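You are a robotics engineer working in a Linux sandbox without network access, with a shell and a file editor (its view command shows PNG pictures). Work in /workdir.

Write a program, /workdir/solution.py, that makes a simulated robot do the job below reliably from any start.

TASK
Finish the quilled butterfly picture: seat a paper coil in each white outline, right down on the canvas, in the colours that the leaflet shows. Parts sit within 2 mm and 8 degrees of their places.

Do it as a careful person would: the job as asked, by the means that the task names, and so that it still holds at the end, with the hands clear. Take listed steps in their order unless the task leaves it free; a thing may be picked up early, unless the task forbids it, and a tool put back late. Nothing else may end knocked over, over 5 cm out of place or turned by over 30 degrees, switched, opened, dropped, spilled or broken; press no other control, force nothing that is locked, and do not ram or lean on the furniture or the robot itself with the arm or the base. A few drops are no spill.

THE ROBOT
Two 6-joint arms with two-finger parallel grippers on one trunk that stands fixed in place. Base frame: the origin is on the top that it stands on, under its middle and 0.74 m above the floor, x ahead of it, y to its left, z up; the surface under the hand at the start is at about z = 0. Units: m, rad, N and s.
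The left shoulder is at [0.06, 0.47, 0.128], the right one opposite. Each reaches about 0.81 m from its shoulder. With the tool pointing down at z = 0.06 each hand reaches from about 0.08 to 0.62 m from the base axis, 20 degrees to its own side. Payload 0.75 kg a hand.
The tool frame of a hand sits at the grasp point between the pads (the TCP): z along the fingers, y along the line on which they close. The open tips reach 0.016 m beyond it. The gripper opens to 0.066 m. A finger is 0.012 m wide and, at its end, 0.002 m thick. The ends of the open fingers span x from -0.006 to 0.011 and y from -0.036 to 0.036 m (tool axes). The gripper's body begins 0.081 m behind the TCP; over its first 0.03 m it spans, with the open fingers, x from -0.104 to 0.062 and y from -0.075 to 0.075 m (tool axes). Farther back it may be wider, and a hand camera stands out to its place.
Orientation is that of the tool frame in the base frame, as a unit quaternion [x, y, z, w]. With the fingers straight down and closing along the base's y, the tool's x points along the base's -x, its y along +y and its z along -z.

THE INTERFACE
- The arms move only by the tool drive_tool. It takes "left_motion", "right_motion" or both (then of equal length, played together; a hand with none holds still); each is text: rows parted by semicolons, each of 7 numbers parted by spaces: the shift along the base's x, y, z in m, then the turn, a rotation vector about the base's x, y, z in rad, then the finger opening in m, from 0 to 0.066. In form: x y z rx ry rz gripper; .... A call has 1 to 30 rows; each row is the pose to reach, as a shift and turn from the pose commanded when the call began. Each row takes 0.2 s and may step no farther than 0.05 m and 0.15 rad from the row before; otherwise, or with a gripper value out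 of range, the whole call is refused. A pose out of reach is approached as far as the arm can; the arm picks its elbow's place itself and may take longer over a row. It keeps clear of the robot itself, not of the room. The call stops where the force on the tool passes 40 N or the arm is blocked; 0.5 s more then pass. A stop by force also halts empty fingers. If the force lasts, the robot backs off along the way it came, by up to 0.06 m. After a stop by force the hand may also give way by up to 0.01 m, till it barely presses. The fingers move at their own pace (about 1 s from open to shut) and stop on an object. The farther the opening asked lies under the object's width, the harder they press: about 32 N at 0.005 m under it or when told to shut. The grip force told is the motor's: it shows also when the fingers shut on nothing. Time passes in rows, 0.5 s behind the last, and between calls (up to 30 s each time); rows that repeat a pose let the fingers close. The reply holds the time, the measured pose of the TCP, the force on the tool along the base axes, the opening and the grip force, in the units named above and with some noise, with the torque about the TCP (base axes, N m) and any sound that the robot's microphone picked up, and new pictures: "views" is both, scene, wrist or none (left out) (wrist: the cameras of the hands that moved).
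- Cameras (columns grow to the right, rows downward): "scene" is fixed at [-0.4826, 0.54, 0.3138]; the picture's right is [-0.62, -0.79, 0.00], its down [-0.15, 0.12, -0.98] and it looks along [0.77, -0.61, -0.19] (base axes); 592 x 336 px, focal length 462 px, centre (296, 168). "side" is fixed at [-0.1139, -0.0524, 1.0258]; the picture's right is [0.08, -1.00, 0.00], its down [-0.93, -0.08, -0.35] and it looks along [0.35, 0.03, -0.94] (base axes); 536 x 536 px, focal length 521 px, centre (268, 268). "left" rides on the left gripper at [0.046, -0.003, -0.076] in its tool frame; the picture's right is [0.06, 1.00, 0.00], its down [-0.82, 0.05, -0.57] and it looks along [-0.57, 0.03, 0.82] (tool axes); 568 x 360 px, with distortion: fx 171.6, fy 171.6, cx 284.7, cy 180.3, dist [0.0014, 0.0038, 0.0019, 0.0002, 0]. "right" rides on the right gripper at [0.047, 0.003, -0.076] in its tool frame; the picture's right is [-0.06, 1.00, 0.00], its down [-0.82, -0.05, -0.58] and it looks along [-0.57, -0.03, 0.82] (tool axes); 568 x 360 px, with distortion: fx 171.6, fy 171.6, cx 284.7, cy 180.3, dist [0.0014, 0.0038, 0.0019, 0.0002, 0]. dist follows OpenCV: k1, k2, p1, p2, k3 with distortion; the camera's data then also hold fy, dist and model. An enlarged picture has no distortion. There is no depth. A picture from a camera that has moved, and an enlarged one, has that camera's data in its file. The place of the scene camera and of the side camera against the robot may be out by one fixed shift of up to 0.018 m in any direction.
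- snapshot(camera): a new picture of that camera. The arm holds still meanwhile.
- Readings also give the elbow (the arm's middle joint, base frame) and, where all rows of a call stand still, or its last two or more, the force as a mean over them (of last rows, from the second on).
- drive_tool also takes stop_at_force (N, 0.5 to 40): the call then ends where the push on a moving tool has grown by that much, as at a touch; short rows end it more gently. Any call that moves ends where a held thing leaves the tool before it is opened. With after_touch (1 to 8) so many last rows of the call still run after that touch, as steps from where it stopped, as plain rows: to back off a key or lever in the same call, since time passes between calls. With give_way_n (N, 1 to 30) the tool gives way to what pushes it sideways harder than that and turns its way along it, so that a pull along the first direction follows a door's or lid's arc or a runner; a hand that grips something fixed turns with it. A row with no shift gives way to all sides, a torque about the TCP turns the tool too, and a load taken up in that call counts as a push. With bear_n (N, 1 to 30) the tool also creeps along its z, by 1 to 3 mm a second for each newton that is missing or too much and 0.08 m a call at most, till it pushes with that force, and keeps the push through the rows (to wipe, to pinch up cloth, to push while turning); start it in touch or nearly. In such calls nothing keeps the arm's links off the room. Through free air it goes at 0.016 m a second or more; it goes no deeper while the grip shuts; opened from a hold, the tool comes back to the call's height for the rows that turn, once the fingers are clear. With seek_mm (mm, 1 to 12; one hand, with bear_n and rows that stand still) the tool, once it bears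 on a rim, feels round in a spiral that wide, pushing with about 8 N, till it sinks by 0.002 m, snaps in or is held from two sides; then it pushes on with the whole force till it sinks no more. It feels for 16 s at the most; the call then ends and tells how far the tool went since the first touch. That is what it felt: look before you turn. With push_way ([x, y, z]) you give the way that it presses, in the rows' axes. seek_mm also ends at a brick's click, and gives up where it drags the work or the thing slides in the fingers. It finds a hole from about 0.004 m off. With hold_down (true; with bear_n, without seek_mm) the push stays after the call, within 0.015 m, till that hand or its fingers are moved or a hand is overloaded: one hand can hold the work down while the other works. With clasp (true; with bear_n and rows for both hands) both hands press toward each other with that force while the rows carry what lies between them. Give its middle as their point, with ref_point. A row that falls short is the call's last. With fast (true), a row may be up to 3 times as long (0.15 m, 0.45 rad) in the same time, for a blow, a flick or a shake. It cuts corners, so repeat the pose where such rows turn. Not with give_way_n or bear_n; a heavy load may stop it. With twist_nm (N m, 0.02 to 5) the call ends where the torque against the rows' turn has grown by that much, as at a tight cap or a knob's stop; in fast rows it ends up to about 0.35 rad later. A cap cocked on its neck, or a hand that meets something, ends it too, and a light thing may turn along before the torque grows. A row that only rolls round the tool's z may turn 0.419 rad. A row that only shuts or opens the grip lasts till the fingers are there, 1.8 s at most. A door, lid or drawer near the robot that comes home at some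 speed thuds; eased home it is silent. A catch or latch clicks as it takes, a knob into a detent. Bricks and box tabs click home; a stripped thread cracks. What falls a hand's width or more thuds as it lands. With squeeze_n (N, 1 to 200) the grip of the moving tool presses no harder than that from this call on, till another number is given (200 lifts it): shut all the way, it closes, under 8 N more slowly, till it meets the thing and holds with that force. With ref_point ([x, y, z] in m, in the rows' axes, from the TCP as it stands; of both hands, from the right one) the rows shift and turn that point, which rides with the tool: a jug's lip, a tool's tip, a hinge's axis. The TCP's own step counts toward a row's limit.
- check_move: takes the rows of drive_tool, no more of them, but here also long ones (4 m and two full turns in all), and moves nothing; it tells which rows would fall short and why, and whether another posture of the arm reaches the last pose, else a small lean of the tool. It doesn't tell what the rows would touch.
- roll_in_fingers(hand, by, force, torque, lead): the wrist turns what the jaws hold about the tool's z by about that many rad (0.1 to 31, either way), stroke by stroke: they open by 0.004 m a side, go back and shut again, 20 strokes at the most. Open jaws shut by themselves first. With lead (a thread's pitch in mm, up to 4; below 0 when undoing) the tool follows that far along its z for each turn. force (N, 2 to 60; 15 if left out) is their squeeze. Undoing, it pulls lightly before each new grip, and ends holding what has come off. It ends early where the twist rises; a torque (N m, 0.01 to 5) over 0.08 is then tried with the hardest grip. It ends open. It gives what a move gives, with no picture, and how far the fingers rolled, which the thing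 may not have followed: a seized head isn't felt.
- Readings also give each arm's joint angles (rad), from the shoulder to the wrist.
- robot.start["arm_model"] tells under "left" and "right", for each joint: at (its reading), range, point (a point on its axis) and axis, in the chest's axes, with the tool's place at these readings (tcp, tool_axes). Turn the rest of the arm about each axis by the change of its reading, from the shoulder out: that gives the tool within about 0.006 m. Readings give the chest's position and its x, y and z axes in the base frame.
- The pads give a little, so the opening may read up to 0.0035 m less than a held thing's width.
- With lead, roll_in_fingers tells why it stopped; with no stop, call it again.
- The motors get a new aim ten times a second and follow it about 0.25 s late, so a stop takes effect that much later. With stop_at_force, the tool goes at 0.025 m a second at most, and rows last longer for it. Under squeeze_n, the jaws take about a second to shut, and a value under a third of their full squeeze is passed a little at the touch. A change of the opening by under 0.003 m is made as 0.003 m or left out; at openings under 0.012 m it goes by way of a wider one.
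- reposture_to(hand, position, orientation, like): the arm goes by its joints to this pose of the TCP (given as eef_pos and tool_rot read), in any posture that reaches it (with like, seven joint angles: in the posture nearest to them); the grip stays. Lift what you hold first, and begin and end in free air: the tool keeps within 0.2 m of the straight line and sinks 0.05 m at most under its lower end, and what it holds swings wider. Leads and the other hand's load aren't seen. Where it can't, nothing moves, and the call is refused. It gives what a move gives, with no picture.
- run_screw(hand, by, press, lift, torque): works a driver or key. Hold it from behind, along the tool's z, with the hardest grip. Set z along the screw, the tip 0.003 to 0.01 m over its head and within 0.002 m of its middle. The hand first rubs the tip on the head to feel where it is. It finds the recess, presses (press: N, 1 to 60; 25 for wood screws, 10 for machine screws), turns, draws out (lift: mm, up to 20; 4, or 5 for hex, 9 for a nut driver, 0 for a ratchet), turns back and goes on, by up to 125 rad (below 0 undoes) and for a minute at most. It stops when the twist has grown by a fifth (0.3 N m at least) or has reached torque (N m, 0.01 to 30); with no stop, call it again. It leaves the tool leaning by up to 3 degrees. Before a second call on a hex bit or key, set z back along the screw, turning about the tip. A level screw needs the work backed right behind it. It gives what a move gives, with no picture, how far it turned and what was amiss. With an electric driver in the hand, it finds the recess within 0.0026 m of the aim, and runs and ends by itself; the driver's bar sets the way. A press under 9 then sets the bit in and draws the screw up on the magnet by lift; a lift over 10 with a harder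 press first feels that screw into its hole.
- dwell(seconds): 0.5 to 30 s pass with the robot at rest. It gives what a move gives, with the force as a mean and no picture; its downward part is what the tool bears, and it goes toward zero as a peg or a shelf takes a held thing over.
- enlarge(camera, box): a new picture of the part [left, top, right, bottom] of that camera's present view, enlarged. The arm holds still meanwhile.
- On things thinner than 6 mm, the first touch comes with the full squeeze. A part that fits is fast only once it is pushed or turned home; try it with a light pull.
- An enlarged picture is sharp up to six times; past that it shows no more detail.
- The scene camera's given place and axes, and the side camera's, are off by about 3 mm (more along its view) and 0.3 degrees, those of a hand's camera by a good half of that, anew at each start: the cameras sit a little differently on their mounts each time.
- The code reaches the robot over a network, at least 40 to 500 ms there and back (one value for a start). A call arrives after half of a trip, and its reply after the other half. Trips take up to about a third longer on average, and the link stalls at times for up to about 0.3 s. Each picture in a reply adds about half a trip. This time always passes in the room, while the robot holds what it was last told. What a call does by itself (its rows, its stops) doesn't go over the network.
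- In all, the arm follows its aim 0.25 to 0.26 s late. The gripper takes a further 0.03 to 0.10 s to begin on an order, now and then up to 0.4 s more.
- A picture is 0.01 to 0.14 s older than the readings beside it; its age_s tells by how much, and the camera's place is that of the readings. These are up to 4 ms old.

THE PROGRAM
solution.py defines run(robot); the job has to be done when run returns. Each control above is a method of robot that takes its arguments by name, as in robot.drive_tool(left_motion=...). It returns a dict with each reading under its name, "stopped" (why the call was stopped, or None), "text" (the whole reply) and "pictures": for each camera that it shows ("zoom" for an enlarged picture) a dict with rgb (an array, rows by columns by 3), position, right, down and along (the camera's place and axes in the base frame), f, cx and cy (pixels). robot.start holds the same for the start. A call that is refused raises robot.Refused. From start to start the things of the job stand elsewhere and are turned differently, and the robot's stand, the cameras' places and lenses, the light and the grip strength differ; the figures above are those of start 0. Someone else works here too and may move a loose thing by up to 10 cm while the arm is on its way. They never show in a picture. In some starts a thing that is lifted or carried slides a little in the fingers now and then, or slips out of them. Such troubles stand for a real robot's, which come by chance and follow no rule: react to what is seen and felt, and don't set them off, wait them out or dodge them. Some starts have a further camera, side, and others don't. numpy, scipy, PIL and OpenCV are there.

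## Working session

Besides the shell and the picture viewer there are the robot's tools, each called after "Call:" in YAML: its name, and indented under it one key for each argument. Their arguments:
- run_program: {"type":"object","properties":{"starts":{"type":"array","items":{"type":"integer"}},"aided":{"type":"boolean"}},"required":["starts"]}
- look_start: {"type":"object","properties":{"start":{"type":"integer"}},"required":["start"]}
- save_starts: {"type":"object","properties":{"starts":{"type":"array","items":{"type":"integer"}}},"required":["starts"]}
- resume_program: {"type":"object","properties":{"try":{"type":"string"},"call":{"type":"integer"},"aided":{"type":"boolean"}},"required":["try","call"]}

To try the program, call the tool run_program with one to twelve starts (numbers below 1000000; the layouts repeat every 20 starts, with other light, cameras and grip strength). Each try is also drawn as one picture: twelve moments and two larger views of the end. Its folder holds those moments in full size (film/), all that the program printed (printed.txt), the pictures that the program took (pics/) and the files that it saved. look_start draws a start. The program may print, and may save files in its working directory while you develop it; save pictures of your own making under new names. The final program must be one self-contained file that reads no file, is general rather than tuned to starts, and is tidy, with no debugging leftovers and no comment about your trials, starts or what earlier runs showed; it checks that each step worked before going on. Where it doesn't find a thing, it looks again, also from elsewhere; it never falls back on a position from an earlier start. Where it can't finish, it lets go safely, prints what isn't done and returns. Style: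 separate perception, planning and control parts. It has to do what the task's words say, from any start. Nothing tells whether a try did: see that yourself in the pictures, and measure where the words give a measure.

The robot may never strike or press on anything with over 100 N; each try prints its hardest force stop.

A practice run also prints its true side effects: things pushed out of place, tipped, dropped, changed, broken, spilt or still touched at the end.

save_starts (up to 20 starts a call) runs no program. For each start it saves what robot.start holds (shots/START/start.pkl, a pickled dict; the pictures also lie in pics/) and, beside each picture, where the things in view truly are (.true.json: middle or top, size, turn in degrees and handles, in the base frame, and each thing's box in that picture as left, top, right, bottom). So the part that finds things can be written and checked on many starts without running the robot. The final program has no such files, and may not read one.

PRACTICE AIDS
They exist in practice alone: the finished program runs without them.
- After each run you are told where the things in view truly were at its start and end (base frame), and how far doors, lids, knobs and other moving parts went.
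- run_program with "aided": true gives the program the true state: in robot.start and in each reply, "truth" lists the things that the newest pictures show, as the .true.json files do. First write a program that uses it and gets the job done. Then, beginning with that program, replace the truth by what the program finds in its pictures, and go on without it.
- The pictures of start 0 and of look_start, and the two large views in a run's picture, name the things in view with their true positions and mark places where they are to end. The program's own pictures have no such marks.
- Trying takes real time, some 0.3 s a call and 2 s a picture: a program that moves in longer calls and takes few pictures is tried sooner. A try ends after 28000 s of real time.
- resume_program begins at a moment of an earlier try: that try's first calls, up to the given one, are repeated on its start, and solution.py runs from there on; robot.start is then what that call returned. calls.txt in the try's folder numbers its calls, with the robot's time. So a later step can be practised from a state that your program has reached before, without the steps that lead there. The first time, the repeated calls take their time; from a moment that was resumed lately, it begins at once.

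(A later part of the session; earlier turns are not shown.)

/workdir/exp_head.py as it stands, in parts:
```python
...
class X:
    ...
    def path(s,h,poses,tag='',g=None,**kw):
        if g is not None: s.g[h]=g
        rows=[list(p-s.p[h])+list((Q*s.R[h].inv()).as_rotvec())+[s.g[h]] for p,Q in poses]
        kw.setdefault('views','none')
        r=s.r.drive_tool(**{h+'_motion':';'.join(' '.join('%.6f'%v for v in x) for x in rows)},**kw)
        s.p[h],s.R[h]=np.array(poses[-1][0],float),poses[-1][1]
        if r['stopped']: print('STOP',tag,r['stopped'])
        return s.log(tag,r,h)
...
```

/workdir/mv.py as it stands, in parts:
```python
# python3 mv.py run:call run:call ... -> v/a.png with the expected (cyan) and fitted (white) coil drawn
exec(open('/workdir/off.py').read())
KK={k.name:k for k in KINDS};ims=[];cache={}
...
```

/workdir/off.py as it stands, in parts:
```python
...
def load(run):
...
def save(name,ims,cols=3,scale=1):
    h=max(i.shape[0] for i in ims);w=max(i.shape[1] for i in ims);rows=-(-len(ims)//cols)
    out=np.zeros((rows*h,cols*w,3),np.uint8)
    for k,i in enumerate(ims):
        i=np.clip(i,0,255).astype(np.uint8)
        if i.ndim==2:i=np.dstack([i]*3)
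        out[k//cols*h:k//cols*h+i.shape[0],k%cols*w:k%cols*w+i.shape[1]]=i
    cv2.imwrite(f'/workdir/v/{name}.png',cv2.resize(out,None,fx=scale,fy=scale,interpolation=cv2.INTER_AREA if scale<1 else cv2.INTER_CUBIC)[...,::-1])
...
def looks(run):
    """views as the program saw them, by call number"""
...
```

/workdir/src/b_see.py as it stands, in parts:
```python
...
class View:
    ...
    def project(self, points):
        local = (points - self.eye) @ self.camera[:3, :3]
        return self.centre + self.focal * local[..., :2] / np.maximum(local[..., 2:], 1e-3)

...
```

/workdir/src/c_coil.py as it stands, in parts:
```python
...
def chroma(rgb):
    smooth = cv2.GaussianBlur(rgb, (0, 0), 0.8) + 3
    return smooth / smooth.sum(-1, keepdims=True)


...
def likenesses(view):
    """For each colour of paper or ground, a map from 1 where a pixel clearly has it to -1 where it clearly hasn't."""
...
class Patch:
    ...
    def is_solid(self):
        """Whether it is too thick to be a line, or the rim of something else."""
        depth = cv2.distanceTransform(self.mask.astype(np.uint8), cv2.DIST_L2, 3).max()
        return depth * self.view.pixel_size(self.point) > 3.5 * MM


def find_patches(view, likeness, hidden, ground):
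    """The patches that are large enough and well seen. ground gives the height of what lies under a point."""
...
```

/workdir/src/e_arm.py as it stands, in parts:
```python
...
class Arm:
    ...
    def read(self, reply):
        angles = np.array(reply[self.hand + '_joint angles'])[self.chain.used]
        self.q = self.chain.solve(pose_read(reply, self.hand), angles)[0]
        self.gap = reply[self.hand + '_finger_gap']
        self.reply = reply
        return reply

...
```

Call:
run_program:
  starts: [34,35,36,37]

```text
start 34: the program ran to its end; ended at 1378 s after 757 calls; force stops 0; side effects: none; picture: runs/032_start34/film.png
truly, at the start (base frame, m): round coil middle [0.228, 0.205, 0.008], turned 93.0 degrees; petal coil middle [0.372, 0.381, 0.008], turned -46.0 degrees; petal coil middle [0.206, 0.4, 0.008], turned -6.0 degrees; petal coil middle [0.128, -0.179, 0.008], turned 157.0 degrees; petal coil middle [0.007, 0.23, 0.008], turned -38.0 degrees; petal coil middle [0.254, -0.207, 0.008], turned -57.0 degrees; petal coil middle [0.285, 0.264, 0.008], turned -21.0 degrees; leaf coil middle [0.36, -0.241, 0.008], turned -84.0 degrees; leaf coil middle [0.517, -0.276, 0.008], turned 176.0 degrees; wing coil middle [0.343, -0.161, 0.008], turned 77.0 degrees; wing coil middle [0.089, -0.244, 0.008], turned 113.0 degrees; outlined canvas middle [0.28, 0.02, 0.011], turned -90.0 degrees; leaflet middle [0.562, 0.036, 0.133], turned -87.0 degrees; quilling class sign middle [0.68, 0.47, 0.036], turned -74.0 degrees; dye tub middle [0.71, 0.32, 0.027], turned -105.0 degrees; dye tub middle [0.675, 0.6, 0.027], turned -100.0 degrees
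truly, at the end (base frame, m): round coil middle [0.302, 0.062, 0.025], turned 3.0 degrees; petal coil middle [0.26, 0.061, 0.025], turned -179.0 degrees; petal coil middle [0.344, 0.062, 0.025], turned 0.0 degrees; petal coil middle [0.282, 0.025, 0.025], turned -120.0 degrees; petal coil middle [0.281, 0.098, 0.025], turned 120.0 degrees; petal coil middle [0.324, 0.026, 0.025], turned -60.0 degrees; petal coil middle [0.323, 0.098, 0.025], turned 60.0 degrees; leaf coil middle [0.206, 0.045, 0.025], turned -100.0 degrees; leaf coil middle [0.228, -0.027, 0.025], turned -55.0 degrees; wing coil middle [0.333, -0.037, 0.025], turned 40.0 degrees; wing coil middle [0.156, -0.236, 0.008], turned 0.0 degrees; ribbon reel middle [0.625, -0.54, 0.011], turned -90.0 degrees; ribbon reel middle [0.61, -0.61, 0.011], turned -90.0 degrees; varnish tub middle [0.68, -0.44, 0.04], turned -90.0 degrees; quilling class sign middle [0.68, 0.47, 0.036], turned -74.0 degrees; outlined canvas middle [0.28, 0.02, 0.011], turned -90.0 degrees
# DROP 123 [ 327.51  112.4    68.17    0.16   -0.29 -125.74]
# DROP 141 [ 348.35 -222.49   66.23    0.05   -0.68   79.79]
# DROP 252 [ 163.67 -105.19   66.84    0.63   -3.01    8.12]
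# CUT 265 stopped in row 2 (right hand): the held thing left the tool; the commanded pose is now the measured one []
# DROP 285 [ 319.72 -119.22   66.82   -0.14   -0.86   79.91]
# DROP 330 [ 115.04 -198.3    68.77  -20.76    1.58 -104.57]
Not done: a wing outline has no coil.
# | 49 r0 -1.5 | 69 p5 0.3 | 90 p2 -0.2 | 109 p3 INJ0 LOST s | 126 l9 INJ0 LOST s | 144 l9 -0.2 | 166 w7 -0.6 | 186 p1 4.6 -0.1 | 214 p3 -0.3 | 236 p6 INJ0 LOST s | 255 p6 r LOST s | 270 l10 INJ-54 LOST s | 288 l10 LOST s x | 296 l> push | 315 w8 INJ-54 LOST s x | 337 w> push LOST s x | 361 w> push LOST s x x s x s s s s s s s s s s s s s s s s s s s s s s s s s s s s s s s s s s s s s s s s s | 480 p6 | 482 p6 LOST s s s x s s s s s s s s s s s s s s s s s s s s s s s s s s s x s s s s s s s s s s s s s | 589 p6 FAIL s s s s s s s s s s | 629 p> | 647 p4 0.1 | 667 l10 c -0.2 | 687 p> | 706 p6 c -0.3 | 726 | 734 | 744 || 757 calls

start 35: the program ran to its end; ended at 738 s after 425 calls; force stops 0; side effects: none; picture: runs/032_start35/film.png
truly, at the start (base frame, m): round coil middle [0.262, 0.132, 0.008], turned 88.0 degrees; petal coil middle [0.359, 0.216, 0.008], turned 16.0 degrees; petal coil middle [0.24, 0.261, 0.008], turned -176.0 degrees; petal coil middle [0.115, -0.171, 0.008], turned -72.0 degrees; petal coil middle [0.115, 0.143, 0.008], turned -91.0 degrees; petal coil middle [0.241, -0.365, 0.008], turned 23.0 degrees; petal coil middle [0.387, 0.136, 0.008], turned 11.0 degrees; leaf coil middle [0.443, -0.248, 0.008], turned 38.0 degrees; leaf coil middle [0.465, -0.357, 0.008], turned -57.0 degrees; wing coil middle [0.214, -0.268, 0.008], turned 172.0 degrees; wing coil middle [0.023, -0.249, 0.008], turned 105.0 degrees; outlined canvas middle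 [0.28, -0.08, 0.011], turned -90.0 degrees; leaflet middle [0.627, -0.107, 0.133], turned -85.0 degrees; dye tub middle [0.71, 0.22, 0.027], turned -105.0 degrees
truly, at the end (base frame, m): round coil middle [0.303, -0.038, 0.025], turned -91.0 degrees; petal coil middle [0.282, -0.002, 0.025], turned 120.0 degrees; petal coil middle [0.315, 0.032, 0.026], turned 33.0 degrees; petal coil middle [0.281, -0.074, 0.025], turned -120.0 degrees; petal coil middle [0.324, -0.073, 0.025], turned -60.0 degrees; petal coil middle [0.26, -0.037, 0.025], turned -180.0 degrees; petal coil middle [0.323, -0.001, 0.025], turned 60.0 degrees; leaf coil middle [0.229, -0.126, 0.025], turned -55.0 degrees; leaf coil middle [0.205, -0.055, 0.025], turned -100.0 degrees; wing coil middle [0.334, -0.136, 0.025], turned 40.0 degrees; wing coil middle [0.317, -0.172, 0.025], turned -90.0 degrees; outlined canvas middle [0.28, -0.08, 0.011], turned -90.0 degrees; dye tub middle [0.635, 0.555, 0.027], turned -60.0 degrees; quilling class sign middle [0.68, 0.37, 0.036], turned -74.0 degrees; dye tub middle [0.675, 0.5, 0.027], turned -100.0 degrees
# DROP 142 [ 434.68 -259.95   69.76    0.11   -0.41  113.08]
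# DROP 220 [277.17 -80.15  69.56  -0.05  -0.24  60.91]
# DROP 258 [ 340.8    28.22   65.93   -4.84   -5.97 -144.  ]
# DROP 298 [253.44  63.83  68.78  -0.04  -0.46  97.51]
Not done: a petal outline has no coil.
# | 47 r0 -1.9 | 68 p4 0.1 | 87 p3 -0.9 | 106 l9 -0.8 | 127 l10 INJ0 LOST s | 145 w7 -0.8 | 166 p5 -0.6 | 186 l10 -0.8 | 205 p6 INJ-54 LOST s | 223 p6 0.1 | 242 p2 INJ0 LOST s x | 266 p> | 283 p1 INJ0 LOST s | 302 p1 tips3.4 FAIL | 326 w8 c 1.2 c | 346 p1 0.0 | 367 s s x | 388 s s x s x | 412 || 425 calls

start 36: the program ran to its end; ended at 606 s after 395 calls; force stops 0; side effects: none; picture: runs/032_start36/film.png
truly, at the start (base frame, m): round coil middle [0.224, 0.214, 0.008], turned -126.0 degrees; petal coil middle [0.418, 0.276, 0.008], turned -149.0 degrees; petal coil middle [0.352, 0.322, 0.008], turned -97.0 degrees; petal coil middle [0.043, -0.097, 0.008], turned 29.0 degrees; petal coil middle [0.269, 0.281, 0.008], turned 82.0 degrees; petal coil middle [0.198, -0.254, 0.008], turned 21.0 degrees; petal coil middle [0.341, 0.203, 0.008], turned 20.0 degrees; leaf coil middle [0.325, -0.148, 0.008], turned -100.0 degrees; leaf coil middle [0.415, -0.24, 0.008], turned -154.0 degrees; wing coil middle [0.329, -0.243, 0.008], turned -44.0 degrees; wing coil middle [0.064, -0.177, 0.008], turned -168.0 degrees; outlined canvas middle [0.28, 0.02, 0.011], turned -90.0 degrees; leaflet middle [0.575, -0.058, 0.133], turned -85.0 degrees
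truly, at the end (base frame, m): round coil middle [0.302, 0.063, 0.025], turned 145.0 degrees; petal coil middle [0.261, 0.062, 0.025], turned -180.0 degrees; petal coil middle [0.345, 0.062, 0.025], turned 0.0 degrees; petal coil middle [0.323, 0.098, 0.025], turned 60.0 degrees; petal coil middle [0.281, 0.099, 0.025], turned 120.0 degrees; petal coil middle [0.324, 0.026, 0.025], turned -60.0 degrees; petal coil middle [0.282, 0.026, 0.025], turned -120.0 degrees; leaf coil middle [0.206, 0.045, 0.025], turned -100.0 degrees; leaf coil middle [0.228, -0.026, 0.025], turned 125.0 degrees; wing coil middle [0.333, -0.037, 0.025], turned 40.0 degrees; wing coil middle [0.316, -0.073, 0.025], turned -90.0 degrees; ribbon reel middle [0.625, -0.54, 0.011], turned -90.0 degrees; ribbon reel middle [0.61, -0.61, 0.011], turned -90.0 degrees; varnish tub middle [0.68, -0.44, 0.04], turned -90.0 degrees; quilling class sign middle [0.68, 0.47, 0.036], turned -74.0 degrees; outlined canvas middle [0.28, 0.02, 0.011], turned -90.0 degrees
# DROP 86 [312.99 109.89  70.8   -0.47  -0.11   9.59]
# DROP 105 [ 357.17   67.34   67.5     0.01   -0.51 -172.08]
# DROP 151 [276.89  15.41  68.3   -0.23  -0.06  60.14]
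# DROP 209 [ 339.23  -36.48   69.05    0.01    0.1  -139.4 ]
# | 51 r0 -1.3 | 71 p5 INJ0 LOST s | 89 p2 INJ0 LOST s | 109 p4 1.9 0.2 | 136 p6 INJ0 LOST s | 154 l9 -0.2 | 174 l10 -0.3 c | 194 w7 INJ0 LOST s | 212 p1 9.1 0.3 | 240 p5 0.0 | 261 p2 0.2 | 281 p6 -0.1 | 302 w7 -0.4 | 322 w8 c -0.8 | 341 p> | 359 p3 -0.4 | 380 || 395 calls

start 37: the program ran to its end; ended at 639 s after 406 calls; force stops 0; side effects: none; picture: runs/032_start37/film.png
truly, at the start (base frame, m): round coil middle [0.324, 0.232, 0.008], turned 120.0 degrees; petal coil middle [0.408, 0.16, 0.008], turned 7.0 degrees; petal coil middle [0.235, 0.173, 0.008], turned 126.0 degrees; petal coil middle [0.206, -0.248, 0.008], turned -71.0 degrees; petal coil middle [0.186, 0.248, 0.008], turned 72.0 degrees; petal coil middle [0.209, -0.331, 0.008], turned 88.0 degrees; petal coil middle [0.514, 0.206, 0.008], turned -86.0 degrees; leaf coil middle [0.398, -0.207, 0.008], turned -11.0 degrees; leaf coil middle [0.4, -0.295, 0.008], turned -34.0 degrees; wing coil middle [0.328, -0.218, 0.008], turned 34.0 degrees; wing coil middle [0.125, -0.21, 0.008], turned 149.0 degrees; outlined canvas middle [0.28, -0.03, 0.011], turned -90.0 degrees; leaflet middle [0.633, -0.082, 0.133], turned -90.0 degrees
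truly, at the end (base frame, m): round coil middle [0.302, 0.013, 0.025], turned 31.0 degrees; petal coil middle [0.281, 0.049, 0.025], turned 120.0 degrees; petal coil middle [0.323, 0.049, 0.025], turned 61.0 degrees; petal coil middle [0.281, -0.024, 0.025], turned -120.0 degrees; petal coil middle [0.26, 0.013, 0.025], turned -179.0 degrees; petal coil middle [0.323, -0.023, 0.025], turned -60.0 degrees; petal coil middle [0.343, 0.012, 0.025], turned 0.0 degrees; leaf coil middle [0.228, -0.076, 0.025], turned 125.0 degrees; leaf coil middle [0.205, -0.005, 0.025], turned 80.0 degrees; wing coil middle [0.334, -0.086, 0.025], turned 41.0 degrees; wing coil middle [0.316, -0.122, 0.025], turned -90.0 degrees; ribbon reel middle [0.625, -0.59, 0.011], turned -90.0 degrees; quilling class sign middle [0.68, 0.42, 0.036], turned -74.0 degrees; dye tub middle [0.635, 0.605, 0.027], turned -60.0 degrees; outlined canvas middle [0.28, -0.029, 0.011], turned -90.0 degrees; varnish tub middle [0.68, -0.49, 0.04], turned -90.0 degrees
# DROP 184 [306.5  -85.07  70.05  -0.11  -0.16 102.66]
# DROP 230 [ 267.2  -231.25   65.97   -0.13   -1.55  -21.38]
# DROP 248 [ 223.01 -230.6    64.42    0.51   -0.3   104.74]
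# DROP 334 [ 293.32 -127.05   65.94    5.42    2.09  118.37]
# | 47 r0 -1.3 | 67 p4 -0.1 | 86 p2 -0.1 | 108 p3 0.3 | 128 p5 -0.2 | 147 l9 -0.3 | 169 l10 INJ0 LOST s | 187 w7 6.1 0.0 | 214 p1 INJ54 LOST s | 233 p6 INJ0 LOST s | 251 l10 r r r FAIL | 273 p1 LOST s x | 283 p> push | 300 p6 -0.1 | 319 w8 INJ0 LOST s | 337 w8 -0.2 | 356 p1 -0.4 | 375 l10 c c -1.2 | 395 c || 406 calls
```

```bash
cd /workdir && awk '/^===== 255/,/^===== 270/' runs/032_start34/trace.txt | cut -c1-150; awk '/^===== 337/,/^===== 629/' runs/032_start34/trace.txt | cut -c1-150; awk '/^===== 242/,/^===== 302/' runs/032_start35/trace.txt | grep -v "stage\|lower\|down" | cut -c1-150;  awk '/^===== 346/,0' runs/032_start35/trace.txt | grep  "triang\|False"; cat > /tmp/m.py <<'E'
exec(open('/workdir/off.py').read())
run=sys.argv[1];f=f'/tmp/V_{run}.pkl'
if not os.path.exists(f):
    L,cal,V=looks(run);pickle.dump(({n:(v.rgb.clip(0,255).astype(np.uint8),v.hand,v.width) for n,v in V.items()}),open(f,'wb'))
V=pickle.load(open(f,'rb'))
ns=[n for a in sys.argv[2:] for n in (range(int(a.split('-')[0]),int(a.split('-')[-1])+1)) if n in V]
ims=[]
for n in ns:
    im=V[n][0].copy();cv2.putText(im,str(n),(5,30),0,1,(255,0,0),2);ims.append(im)
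save('a',ims,4,.6)
E
python3 /tmp/m.py 032_start34 332-400
```

```text
===== 255 right petal purple cost 0.12 6 [ 148.5  -100.14   -0.49    0.      0.      0.  ] [   2.12    0.     25.07   -0.   -171.41   -0.  ]
    257 spiral 0.54 False
    257 spiral 0.54 False
    257 spiral 0.62 [  7.57  -3.96   6.68 -15.08 -38.89  -7.71]
    259 spiral 0.41 False
    259 spiral 0.63 [-10.68   5.09  -3.72   1.79  -5.34  -0.21]
    259 spiral 0.90 [ -3.38   3.58  -4.44  -0.6  -31.94   2.47]
    stage [ -3.28   5.23 -17.57   0.12  -0.11   2.28]
    262 spiral 0.42 False
    262 spiral 0.63 [-6.62  0.32 -4.1   0.12 -6.25 -0.69]
    262 spiral 0.89 [  0.13   0.31  -3.71   0.06 -32.14   0.09]
    stage [ -1.29   0.92 -16.6    0.08   0.12   0.25]
    down [ 1.51 -0.28  0.22  0.05  0.2  -0.03]
# CUT 265 stopped in row 2 (right hand): the held thing left the tool; the commanded pose is now the measured one []
    grip 0.0 16.4
===== 270 right leaf green cost 0.13 10 [ 348.27 -222.05   -0.49    0.      0.     80.93] [  1.    0.   24.5   0.  180.    0. ]
===== 337 right wing orange cost 3.70 None [  88.78 -219.8    -0.53    0.      0.    102.  ] [  1.13   0.    22.08 175.46  -0.    40.16]
    stage [ -0.39   0.79 -17.22  -0.01   0.02  -0.52]
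    down [ 1.06 -2.04  0.09 -0.37 -0.32 -0.2 ]
    grip 0.014 20.1
    344 spiral 0.04 False
    344 spiral 0.06 False
    lower [ 1.02 -0.07  8.01  0.02 -0.01 -0.02] [1.9, 0.2, 3.4]
    lower [ 1.22  0.42  1.85 -0.04 -0.14  0.25] [0.7, 0.1, 4.1]
    355 spiral 0.00 False
    355 spiral 0.10 False
    355 spiral 0.00 False
    triangulated [ 136.42 -236.68   10.67] miss 1.5 yaw 123 widths 16.1 22.7
    361 spiral 0.10 False
    361 spiral 0.09 False
    361 spiral 0.14 False
===== 361 right wing orange cost 2.00 None [ 139.42 -241.3     3.17    0.      0.    123.  ] [  6.51   0.    21.5    0.   180.     0.  ]
    stage [ -0.49   0.35 -17.39  -0.    -0.18  -0.27]
    down [-0.09  0.38 -0.11  0.03 -0.13 -0.34]
    grip 0.0139 19.8
    367 spiral 0.05 False
    367 spiral 0.10 False
    lower [-0.05 -0.56  8.12 -0.17  0.17  0.31] [0.4, -0.5, 4.0]
    lower [-0.59 -0.06  3.16 -0.16  0.18  0.33] [-1.6, -2.9, 14.5]
    378 spiral 0.00 False
    378 spiral 0.13 False
    378 spiral 0.00 False
===== 480 right petal purple cost 1.04 6 [140.34 -86.27  -0.49   0.     0.   -12.91] [   2.12    0.     25.07   -0.   -171.41   -0.  ]
    482 spiral 0.59 False
    482 spiral 0.59 False
    482 spiral 0.63 [  9.45  -3.03   3.95 -10.7  -34.22  -5.53]
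===== 482 right petal purple cost 1.36 6 [149.79 -89.3    7.82   0.     0.   -18.25] [   2.12    0.     25.07   -0.   -171.41   -0.  ]
    484 spiral 0.32 False
    484 spiral 0.81 [-8.28  1.95 -5.42 -1.6  -6.67  1.66]
    484 spiral 0.92 [ -4.54   2.23  -3.65  -1.59 -22.84   3.59]
    486 spiral 0.77 [-2.93 -0.36 -3.7  -1.59 -9.67 -0.76]
    486 spiral 0.78 False
    486 spiral 0.92 [  0.3   -0.22  -2.94  -1.48 -23.32   0.95]
    stage [ -0.89  -0.25 -17.06   0.14  -0.02   0.06]
    down [ 0.27 -0.13 -0.77  0.24  0.04 -0.24]
    grip 0.0 15.8
===== 589 right petal purple cost 0.62 6 [ 128.24 -117.93   -0.49    0.      0.      6.35] [   2.12    0.     25.07   -0.   -171.41   -0.  ]
    591 spiral 0.79 [ 2.06  0.32  3.05  0.39 -4.86 -2.37]
    591 spiral 0.83 False
    591 spiral 0.90 [  5.01   1.19   2.71   4.04 -15.98  -0.94]
    593 spiral 0.81 [-2.97 -1.22 -1.93  1.36 -8.34 -0.48]
    593 spiral 0.81 False
    593 spiral 0.90 [ -0.72  -0.69  -2.22   3.57 -17.19   0.42]
    stage [ -1.35  -1.58 -17.51  -0.01   0.04   0.03]
    down [-0.32  0.75  0.91 -0.24 -0.03  0.32]
    grip 0.0241 20.1
    597 spiral 0.81 [-1.83 -0.68 -1.87  1.99 -9.17  1.21]
    597 spiral 0.89 [ -0.32  -0.75  -2.65   1.79 -14.46   1.41]
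  -- 598 [0. 0.]
    600 spiral 0.80 [ 0.03  0.03  0.33 -0.3  -0.21 -0.03]
    600 spiral 0.80 False
    lower [ 0.11  0.65  7.18 -0.14  0.14  0.13] [1.3, 0.6, 4.1]
    lower [-1.91  0.76 -0.33 -0.    0.45  0.24] [-0.1, -1.0, 8.0]
    606 spiral 0.94 [ 0.05  1.81 -1.13 -0.34 -0.21 -0.21]
===== 629 left petal pink cost 5.91 None [ 13.42 219.39  -0.49   0.     0.   141.23] [ -4.65  -1.86  22.14 -26.28 136.67   9.89]
===== 242 left petal purple cost 0.26 2 [231.18 261.17  -0.44   0.     0.     4.95] [   2.12    0.     25.07   -0.   -171.41   -0.  ]
    245 spiral 0.94 [-0.63  0.94  0.81  0.   -0.32 -0.19]
    247 spiral 0.94 [-0.18 -0.59 -0.37 -0.03 -0.33 -0.13]
    grip 0.0241 18.9
    251 spiral 0.92 [ 0.72  0.13 -1.4   0.05 -1.37 -0.23]
  -- 252 [0. 0.]
# DROP 258 [ 340.8    28.22   65.93   -4.84   -5.97 -144.  ]
    triangulated [316.25  33.93  25.41] miss 0.3 yaw 33 widths 17.8 44.7
    266 spiral 0.09 False
    266 spiral 0.20 False
    266 spiral 0.17 False
===== 266 left petal pink cost 3.39 None [117.5  134.1   -0.44   0.     0.    90.14] [   3.18   -0.61   22.26  -15.45 -162.14   -2.33]
    268 spiral 0.95 [-0.91 -0.81 -0.29  0.27  0.01 -0.46]
    270 spiral 0.94 [-0.41  0.08  0.23  0.33  0.05  0.19]
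    grip 0.0244 18.8
    274 spiral 0.93 [-0.31  0.5  -1.48  1.71 -0.43 -0.54]
    277 spiral 0.91 [ 0.01 -0.01  0.14 -0.06 -0.06 -0.03]
    283 spiral 0.95 [-0.33 -1.27 -0.75  0.26  0.1  -0.18]
===== 283 right petal pink cost 0.12 1 [219.67  98.73  -0.71   0.     0.    89.82] [ -0.14   0.    25.37   0.   171.41   0.  ]
    286 spiral 0.92 [-0.96 -1.03 -1.46 -0.04  0.16 -0.15]
    288 spiral 0.91 [0.05 0.88 0.85 0.15 0.13 0.05]
    grip 0.0241 17.1
    292 spiral 0.90 [ 0.62  0.64 -1.74  0.92 -0.06  0.67]
  -- 293 [0. 0.]
# DROP 298 [253.44  63.83  68.78  -0.04  -0.46  97.51]
===== 302 right petal pink cost 0.11 1 [252.02  68.78  -0.44   0.     0.    96.35] [ -0.14   0.    25.37   0.   171.41   0.  ]
    379 spiral 0.11 False
    379 spiral 0.31 False
    379 spiral 0.15 False
    triangulated [316.05  33.12  21.64] miss 1.3 yaw 33 widths 18.4 45.7
    388 spiral 0.08 False
    388 spiral 0.30 False
    388 spiral 0.14 False
    398 spiral 0.21 False
    398 spiral 0.26 False
    398 spiral 0.27 False
    triangulated [316.28  32.96  20.3 ] miss 0.8 yaw 33 widths 18.3 46.1
    triangulated [316.03  33.5   22.05] miss 2.3 yaw 33 widths 18.1 45.5
    412 spiral 0.10 False
    412 spiral 0.26 False
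    412 spiral 0.11 False
    422 spiral 0.21 False
    422 spiral 0.25 False
    422 spiral 0.26 False
```

View /workdir/v/a.png

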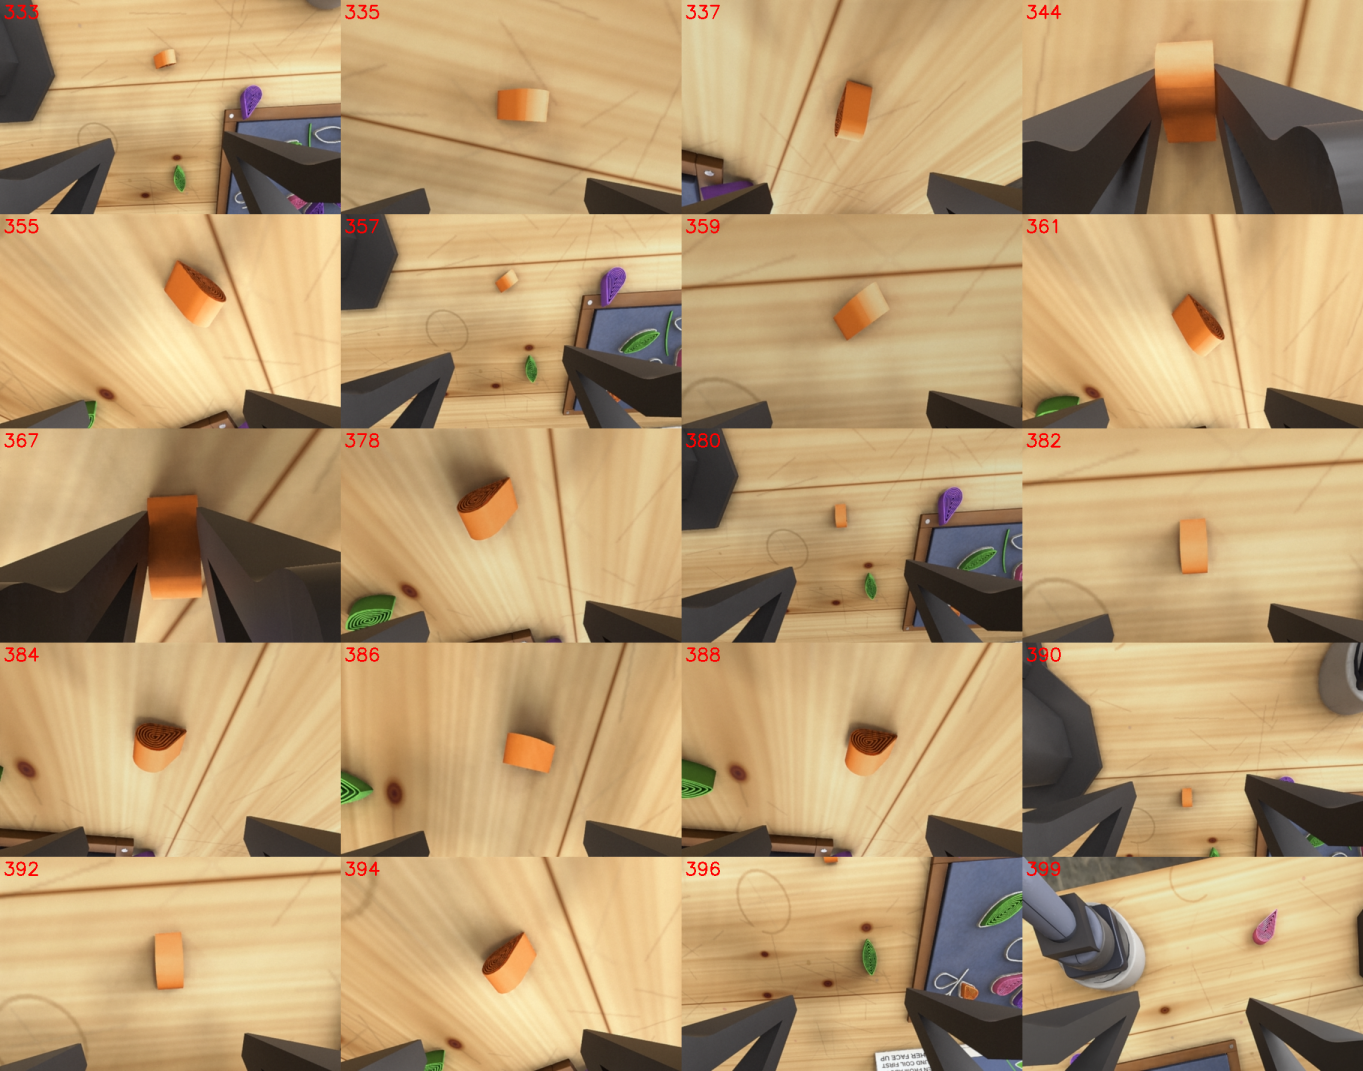

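```bash
cd /workdir && cat > /tmp/j7.py <<'E'
exec(open('/workdir/off.py').read())
f='/tmp/s34.pkl'
if not os.path.exists(f):
    L,cal,V=looks('032_start34');pickle.dump({n:v for n,v in V.items() if 332<n<400},open(f,'wb'))
V=pickle.load(open(f,'rb'))
ims=[]
for n in (335,337,359,361,382,384,386,388,392,394):
    v=V[n];m=likenesses(v)['orange'];ps=list(find_patches(v,m,v.fingers,lambda p:0))
    sh=chroma(v.rgb);u=v.project(np.array([.156,-.236,.018]) if n>370 else v.point).round().astype(int)
    print(n,[(p.point*1e3,p.is_solid()) for p in ps],sh[u[1],u[0]],v.picture['rgb'][u[1],u[0]],'median',np.median(sh.reshape(-1,3),0))
    c=lambda im:im[max(u[1]-90,0):u[1]+90,max(u[0]-120,0):u[0]+120]
    ims+=[c(v.rgb),c((m+1)*127),c((sh[...,0]-sh[...,2]-.1)*600)]
save('a',ims,6,.9)
E
python3 /tmp/j7.py
```

```text
335 [(array([  87.87 , -214.302,    7.5  ]), np.True_)] [0.582 0.305 0.113] [201 104  36] median [0.411 0.344 0.245]
337 [(array([  87.656, -214.915,    7.5  ]), np.True_)] [0.583 0.306 0.111] [195 101  34] median [0.403 0.345 0.252]
359 [(array([ 115.607, -238.064,    7.5  ]), np.False_), (array([ 135.552, -236.47 ,    7.5  ]), np.True_)] [0.588 0.306 0.106] [184  95  30] median [0.404 0.345 0.251]
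361 [(array([ 137.628, -234.953,    7.5  ]), np.True_)] [0.59  0.3   0.109] [204 103  35] median [0.407 0.344 0.249]
382 [] [0.459 0.337 0.204] [228 168  99] median [0.402 0.345 0.252]
384 [(array([ 158.545, -236.248,    7.5  ]), np.False_)] [0.452 0.338 0.209] [233 174 106] median [0.406 0.344 0.25 ]
386 [(array([ 151.618, -239.818,    7.5  ]), np.True_)] [0.539 0.32  0.141] [239 141  60] median [0.416 0.343 0.241]
388 [(array([ 158.77 , -235.248,    7.5  ]), np.True_)] [0.456 0.337 0.207] [234 173 105] median [0.407 0.344 0.249]
392 [] [0.461 0.336 0.203] [239 174 103] median [0.401 0.345 0.253]
394 [(array([ 151.337, -236.916,    7.5  ]), np.True_)] [0.459 0.337 0.205] [250 183 109] median [0.408 0.344 0.248]
```

View /workdir/v/a.png

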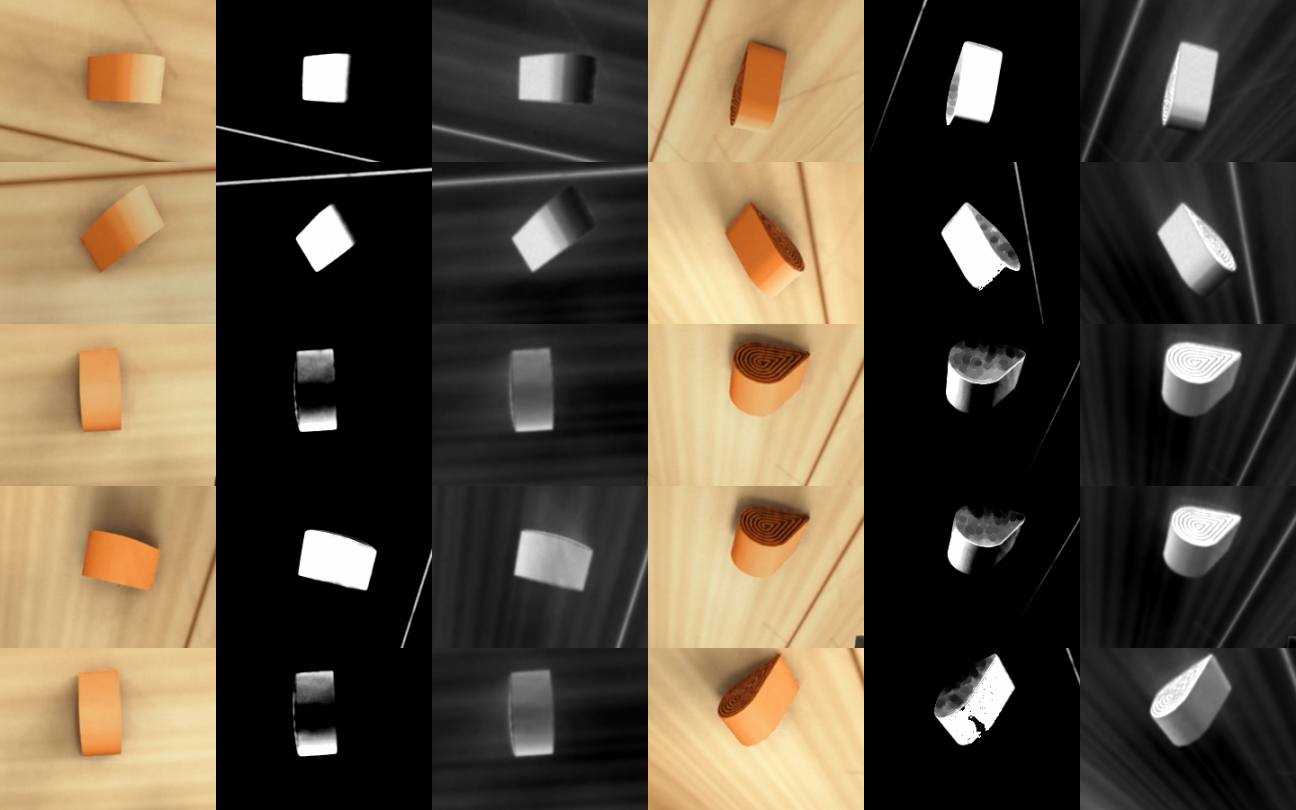

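```bash
cd /workdir && awk '/^===== 251/,/^===== 273/' runs/032_start37/trace.txt | cut -c1-150 | head -30; for p in "37 187 214" "36 212 240" "34 186 214" "36 109 136"; do set -- $p; awk "/^===== $2 /,/^===== $3 /" runs/032_start$1/trace.txt | cut -c1-150 | grep -v "stage\|down\|canvas" | head -17; done
```

```text
===== 251 right leaf green cost 0.00 10 [305.58 -82.43  17.55   0.     0.   100.92] [  1.    0.   24.5   0.  180.    0. ]
    253 spiral 0.91 [ 1.19 -2.53  0.59 -4.59 -0.34  0.69]
    255 spiral 0.90 [ 0.07  0.6   0.73 -4.8  -0.22  0.18]
    stage [  2.19  -0.17 -15.93  -0.13   0.11   0.09]
    down [-1.84 -0.33 -3.19 -0.21  0.39  0.35]
    down [-1.87 -0.53 -2.92 -0.46  0.45  0.52]
    261 spiral 0.90 [ 0.52 -0.17  0.1  -5.01 -0.21 -0.11]
    stage [ -0.28  -0.6  -17.22   0.01   0.27   0.15]
    down [ 0.33  0.29 -2.88  0.04  0.31  0.2 ]
    down [-0.2  -0.68 -2.9  -0.21  0.54  0.28]
    267 spiral 0.90 [ 0.42  0.61  0.05 -5.1  -0.29 -0.13]
    stage [  1.41   0.48 -16.04  -0.14   0.11  -0.16]
    down [-0.31 -0.22 -3.03 -0.28  0.14  0.01]
    down [-0.32 -0.31 -2.94 -0.36  0.21  0.27]
===== 273 right petal pink cost 0.00 1 [ 265.06 -267.08    0.75    0.      0.     11.66] [  -1.     0.    24.5 -180.     0.     0. ]
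===== 187 right wing orange cost 0.00 7 [ 337.47 -209.09    0.75   -0.     -0.   -141.97] [  -1.     0.    24.5 -180.     0.     0. ]
    189 spiral 0.88 [-0.34 -0.88  0.25 -0.27  0.66 -3.14]
    191 spiral 0.86 [ 0.52 -0.79  0.37 -0.27  0.35  0.  ]
    grip 0.0196 18.9
    195 spiral 0.87 [ 0.33 -0.69 -0.52 -0.02 -0.24  0.04]
  -- 196 [0. 0.]
    198 spiral 0.85 [ 1.48  1.19 -0.35 -1.4   1.32  0.07]
    exact (39, 1.0) [-0.19 -0.09  0.23 -0.07 -0.01 -0.03]
    200 spiral 0.85 [-0.02 -0.04 -0.01 -0.12  0.39  0.  ]
    exact (41, 1.0) [-0.    0.09  0.02  0.04  0.08 -0.12]
    hover [ -1.18   1.47 -14.29   0.3   -0.72   0.16] tips 8.1
    lower [-0.46 -0.91 12.5  -0.16 -0.29  0.07] [5.5, 7.8, 0.2]
    lower [-0.98 -1.07  5.97 -0.3   0.78 -0.03] [2.6, 3.3, 1.3]
    203 spiral 0.85 [-0.04 -0.08 -0.01  0.03  0.06  0.09]
    203 contact [-0.96 -1.1   5.98 -0.44  0.71 -0.06] foot 6.1
  -- 204 [0. 0.]
    206 spiral 0.85 [-0.03 -0.11  0.03 -0.05 -0.05  0.1 ]
===== 212 right petal pink cost 0.00 1 [ 206.97 -250.46    0.49   -0.     -0.   -159.82] [  1.    0.   24.5   0.  180.    0. ]
    215 spiral 0.93 [-1.57 -2.46 -0.75 -0.12  0.14  1.27]
    217 spiral 0.92 [-0.47  0.43  0.54 -0.13  0.18  0.01]
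    grip 0.0242 17.0
    221 spiral 0.91 [-1.34  0.63 -1.67 -0.31  1.1   0.7 ]
  -- 222 [0. 0.]
    224 spiral 0.91 [ 0.09 -0.14  0.03  0.1   0.07  0.11]
    exact (23, 1.0) [ 0.19 -0.39  0.39  0.01  0.03 -0.39]
    226 spiral 0.91 [-0.17  0.34 -0.37 -0.06 -0.04  0.36]
    exact (32, 1.0) [ 0.13 -0.18  0.3  -0.01  0.05 -0.06]
    hover [-0.41  2.85 -7.37  0.53 -0.23 -0.1 ] tips 10.6
    lower [-2.01  0.42  9.45  0.27  0.22  0.09] [-2.7, -6.0, -3.4]
    lower [ 2.53 -1.38  8.87 -0.48 -0.34  0.18] [-2.1, -3.2, 0.2]
    229 spiral 0.91 [-0.13  0.19 -0.3  -0.   -0.01  0.09]
    229 contact [ 2.54 -1.38  8.86 -0.44 -0.35  0.21] foot 9.1
  -- 230 [0. 0.]
    232 spiral 0.91 [-0.15  0.17 -0.28 -0.04  0.03  0.04]
===== 186 right petal pink cost 0.00 1 [ 255.29 -219.24   -0.49    0.      0.    124.75] [  1.    0.   24.5   0.  180.    0. ]
    188 spiral 0.93 [-1.44  0.19 -0.17  0.19  0.15 -2.05]
    190 spiral 0.92 [ 0.17 -0.28  0.42  0.08  0.16  0.09]
    grip 0.0241 20.0
    195 spiral 0.90 [-1.28  0.13 -1.46  1.16  0.91 -0.7 ]
  -- 196 [0. 0.]
    198 spiral 0.89 [-0.1   0.05 -0.12  0.03  0.35  0.04]
    exact (20, 1.0) [ 0.16 -0.41  0.38  0.03 -0.03 -0.09]
    200 spiral 0.90 [-0.16  0.38 -0.37 -0.09  0.06  0.07]
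    exact (30, 1.0) [ 0.21 -0.35  0.5   0.05 -0.02 -0.05]
    hover [  0.02   2.33 -11.01   0.27  -0.19  -0.1 ] tips 9.2
    lower [-1.32  1.39 11.37  0.1   0.03  0.05] [-5.2, -12.2, -1.0]
    lower [ 1.25 -2.3   4.34 -0.44 -0.42  0.08] [-0.8, -2.0, 3.7]
    203 spiral 0.90 [-0.22  0.35 -0.5  -0.02  0.06  0.05]
    203 contact [ 1.25 -2.29  4.34 -0.41 -0.46  0.08] foot 4.6
  -- 204 [0. 0.]
    206 spiral 0.89 [-0.24  0.4  -0.49  0.17  0.17  0.09]
===== 109 left petal pink cost 0.00 4 [266.85 287.92   0.49  -0.    -0.   -97.72] [  1.    0.   24.5   0.  180.    0. ]
    111 spiral 0.93 [ 1.07 -0.78 -0.09  0.06 -0.02  0.44]
    113 spiral 0.92 [-0.39  0.33  0.41 -0.12 -0.06  0.  ]
    grip 0.0242 18.4
    117 spiral 0.90 [ 0.38 -0.91 -1.2  -1.03  0.29  0.15]
  -- 118 [0. 0.]
    120 spiral 0.90 [ 0.   -0.04  0.01 -0.19 -0.07 -0.  ]
    exact (22, 1.0) [-0.22  0.39  0.44  0.02 -0.09 -0.08]
    122 spiral 0.90 [ 0.24 -0.33 -0.42  0.11 -0.01  0.07]
    exact (27, 1.0) [-0.27  0.45  0.65 -0.02  0.    0.01]
    hover [ -0.21  -0.86 -15.46  -0.03  -0.14  -0.1 ] tips 9.0
    lower [ 0.13 -0.53  8.56 -0.06  0.11  0.02] [2.1, -2.6, 3.3]
    lower [ 0.68 -0.13 -0.54  0.    0.11  0.04] [-0.2, -1.2, 5.3]
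    125 spiral 0.88 [ 0.45 -0.83 -0.18 -3.25 -1.69  0.05]
    125 contact [ 1.06 -0.17 -0.11 -0.2  -3.57  0.1 ] foot 1.9
  -- 126 [0. 0.]
    128 spiral 0.90 [ 0.44 -0.66 -0.88 -0.37 -0.41  0.  ]
```

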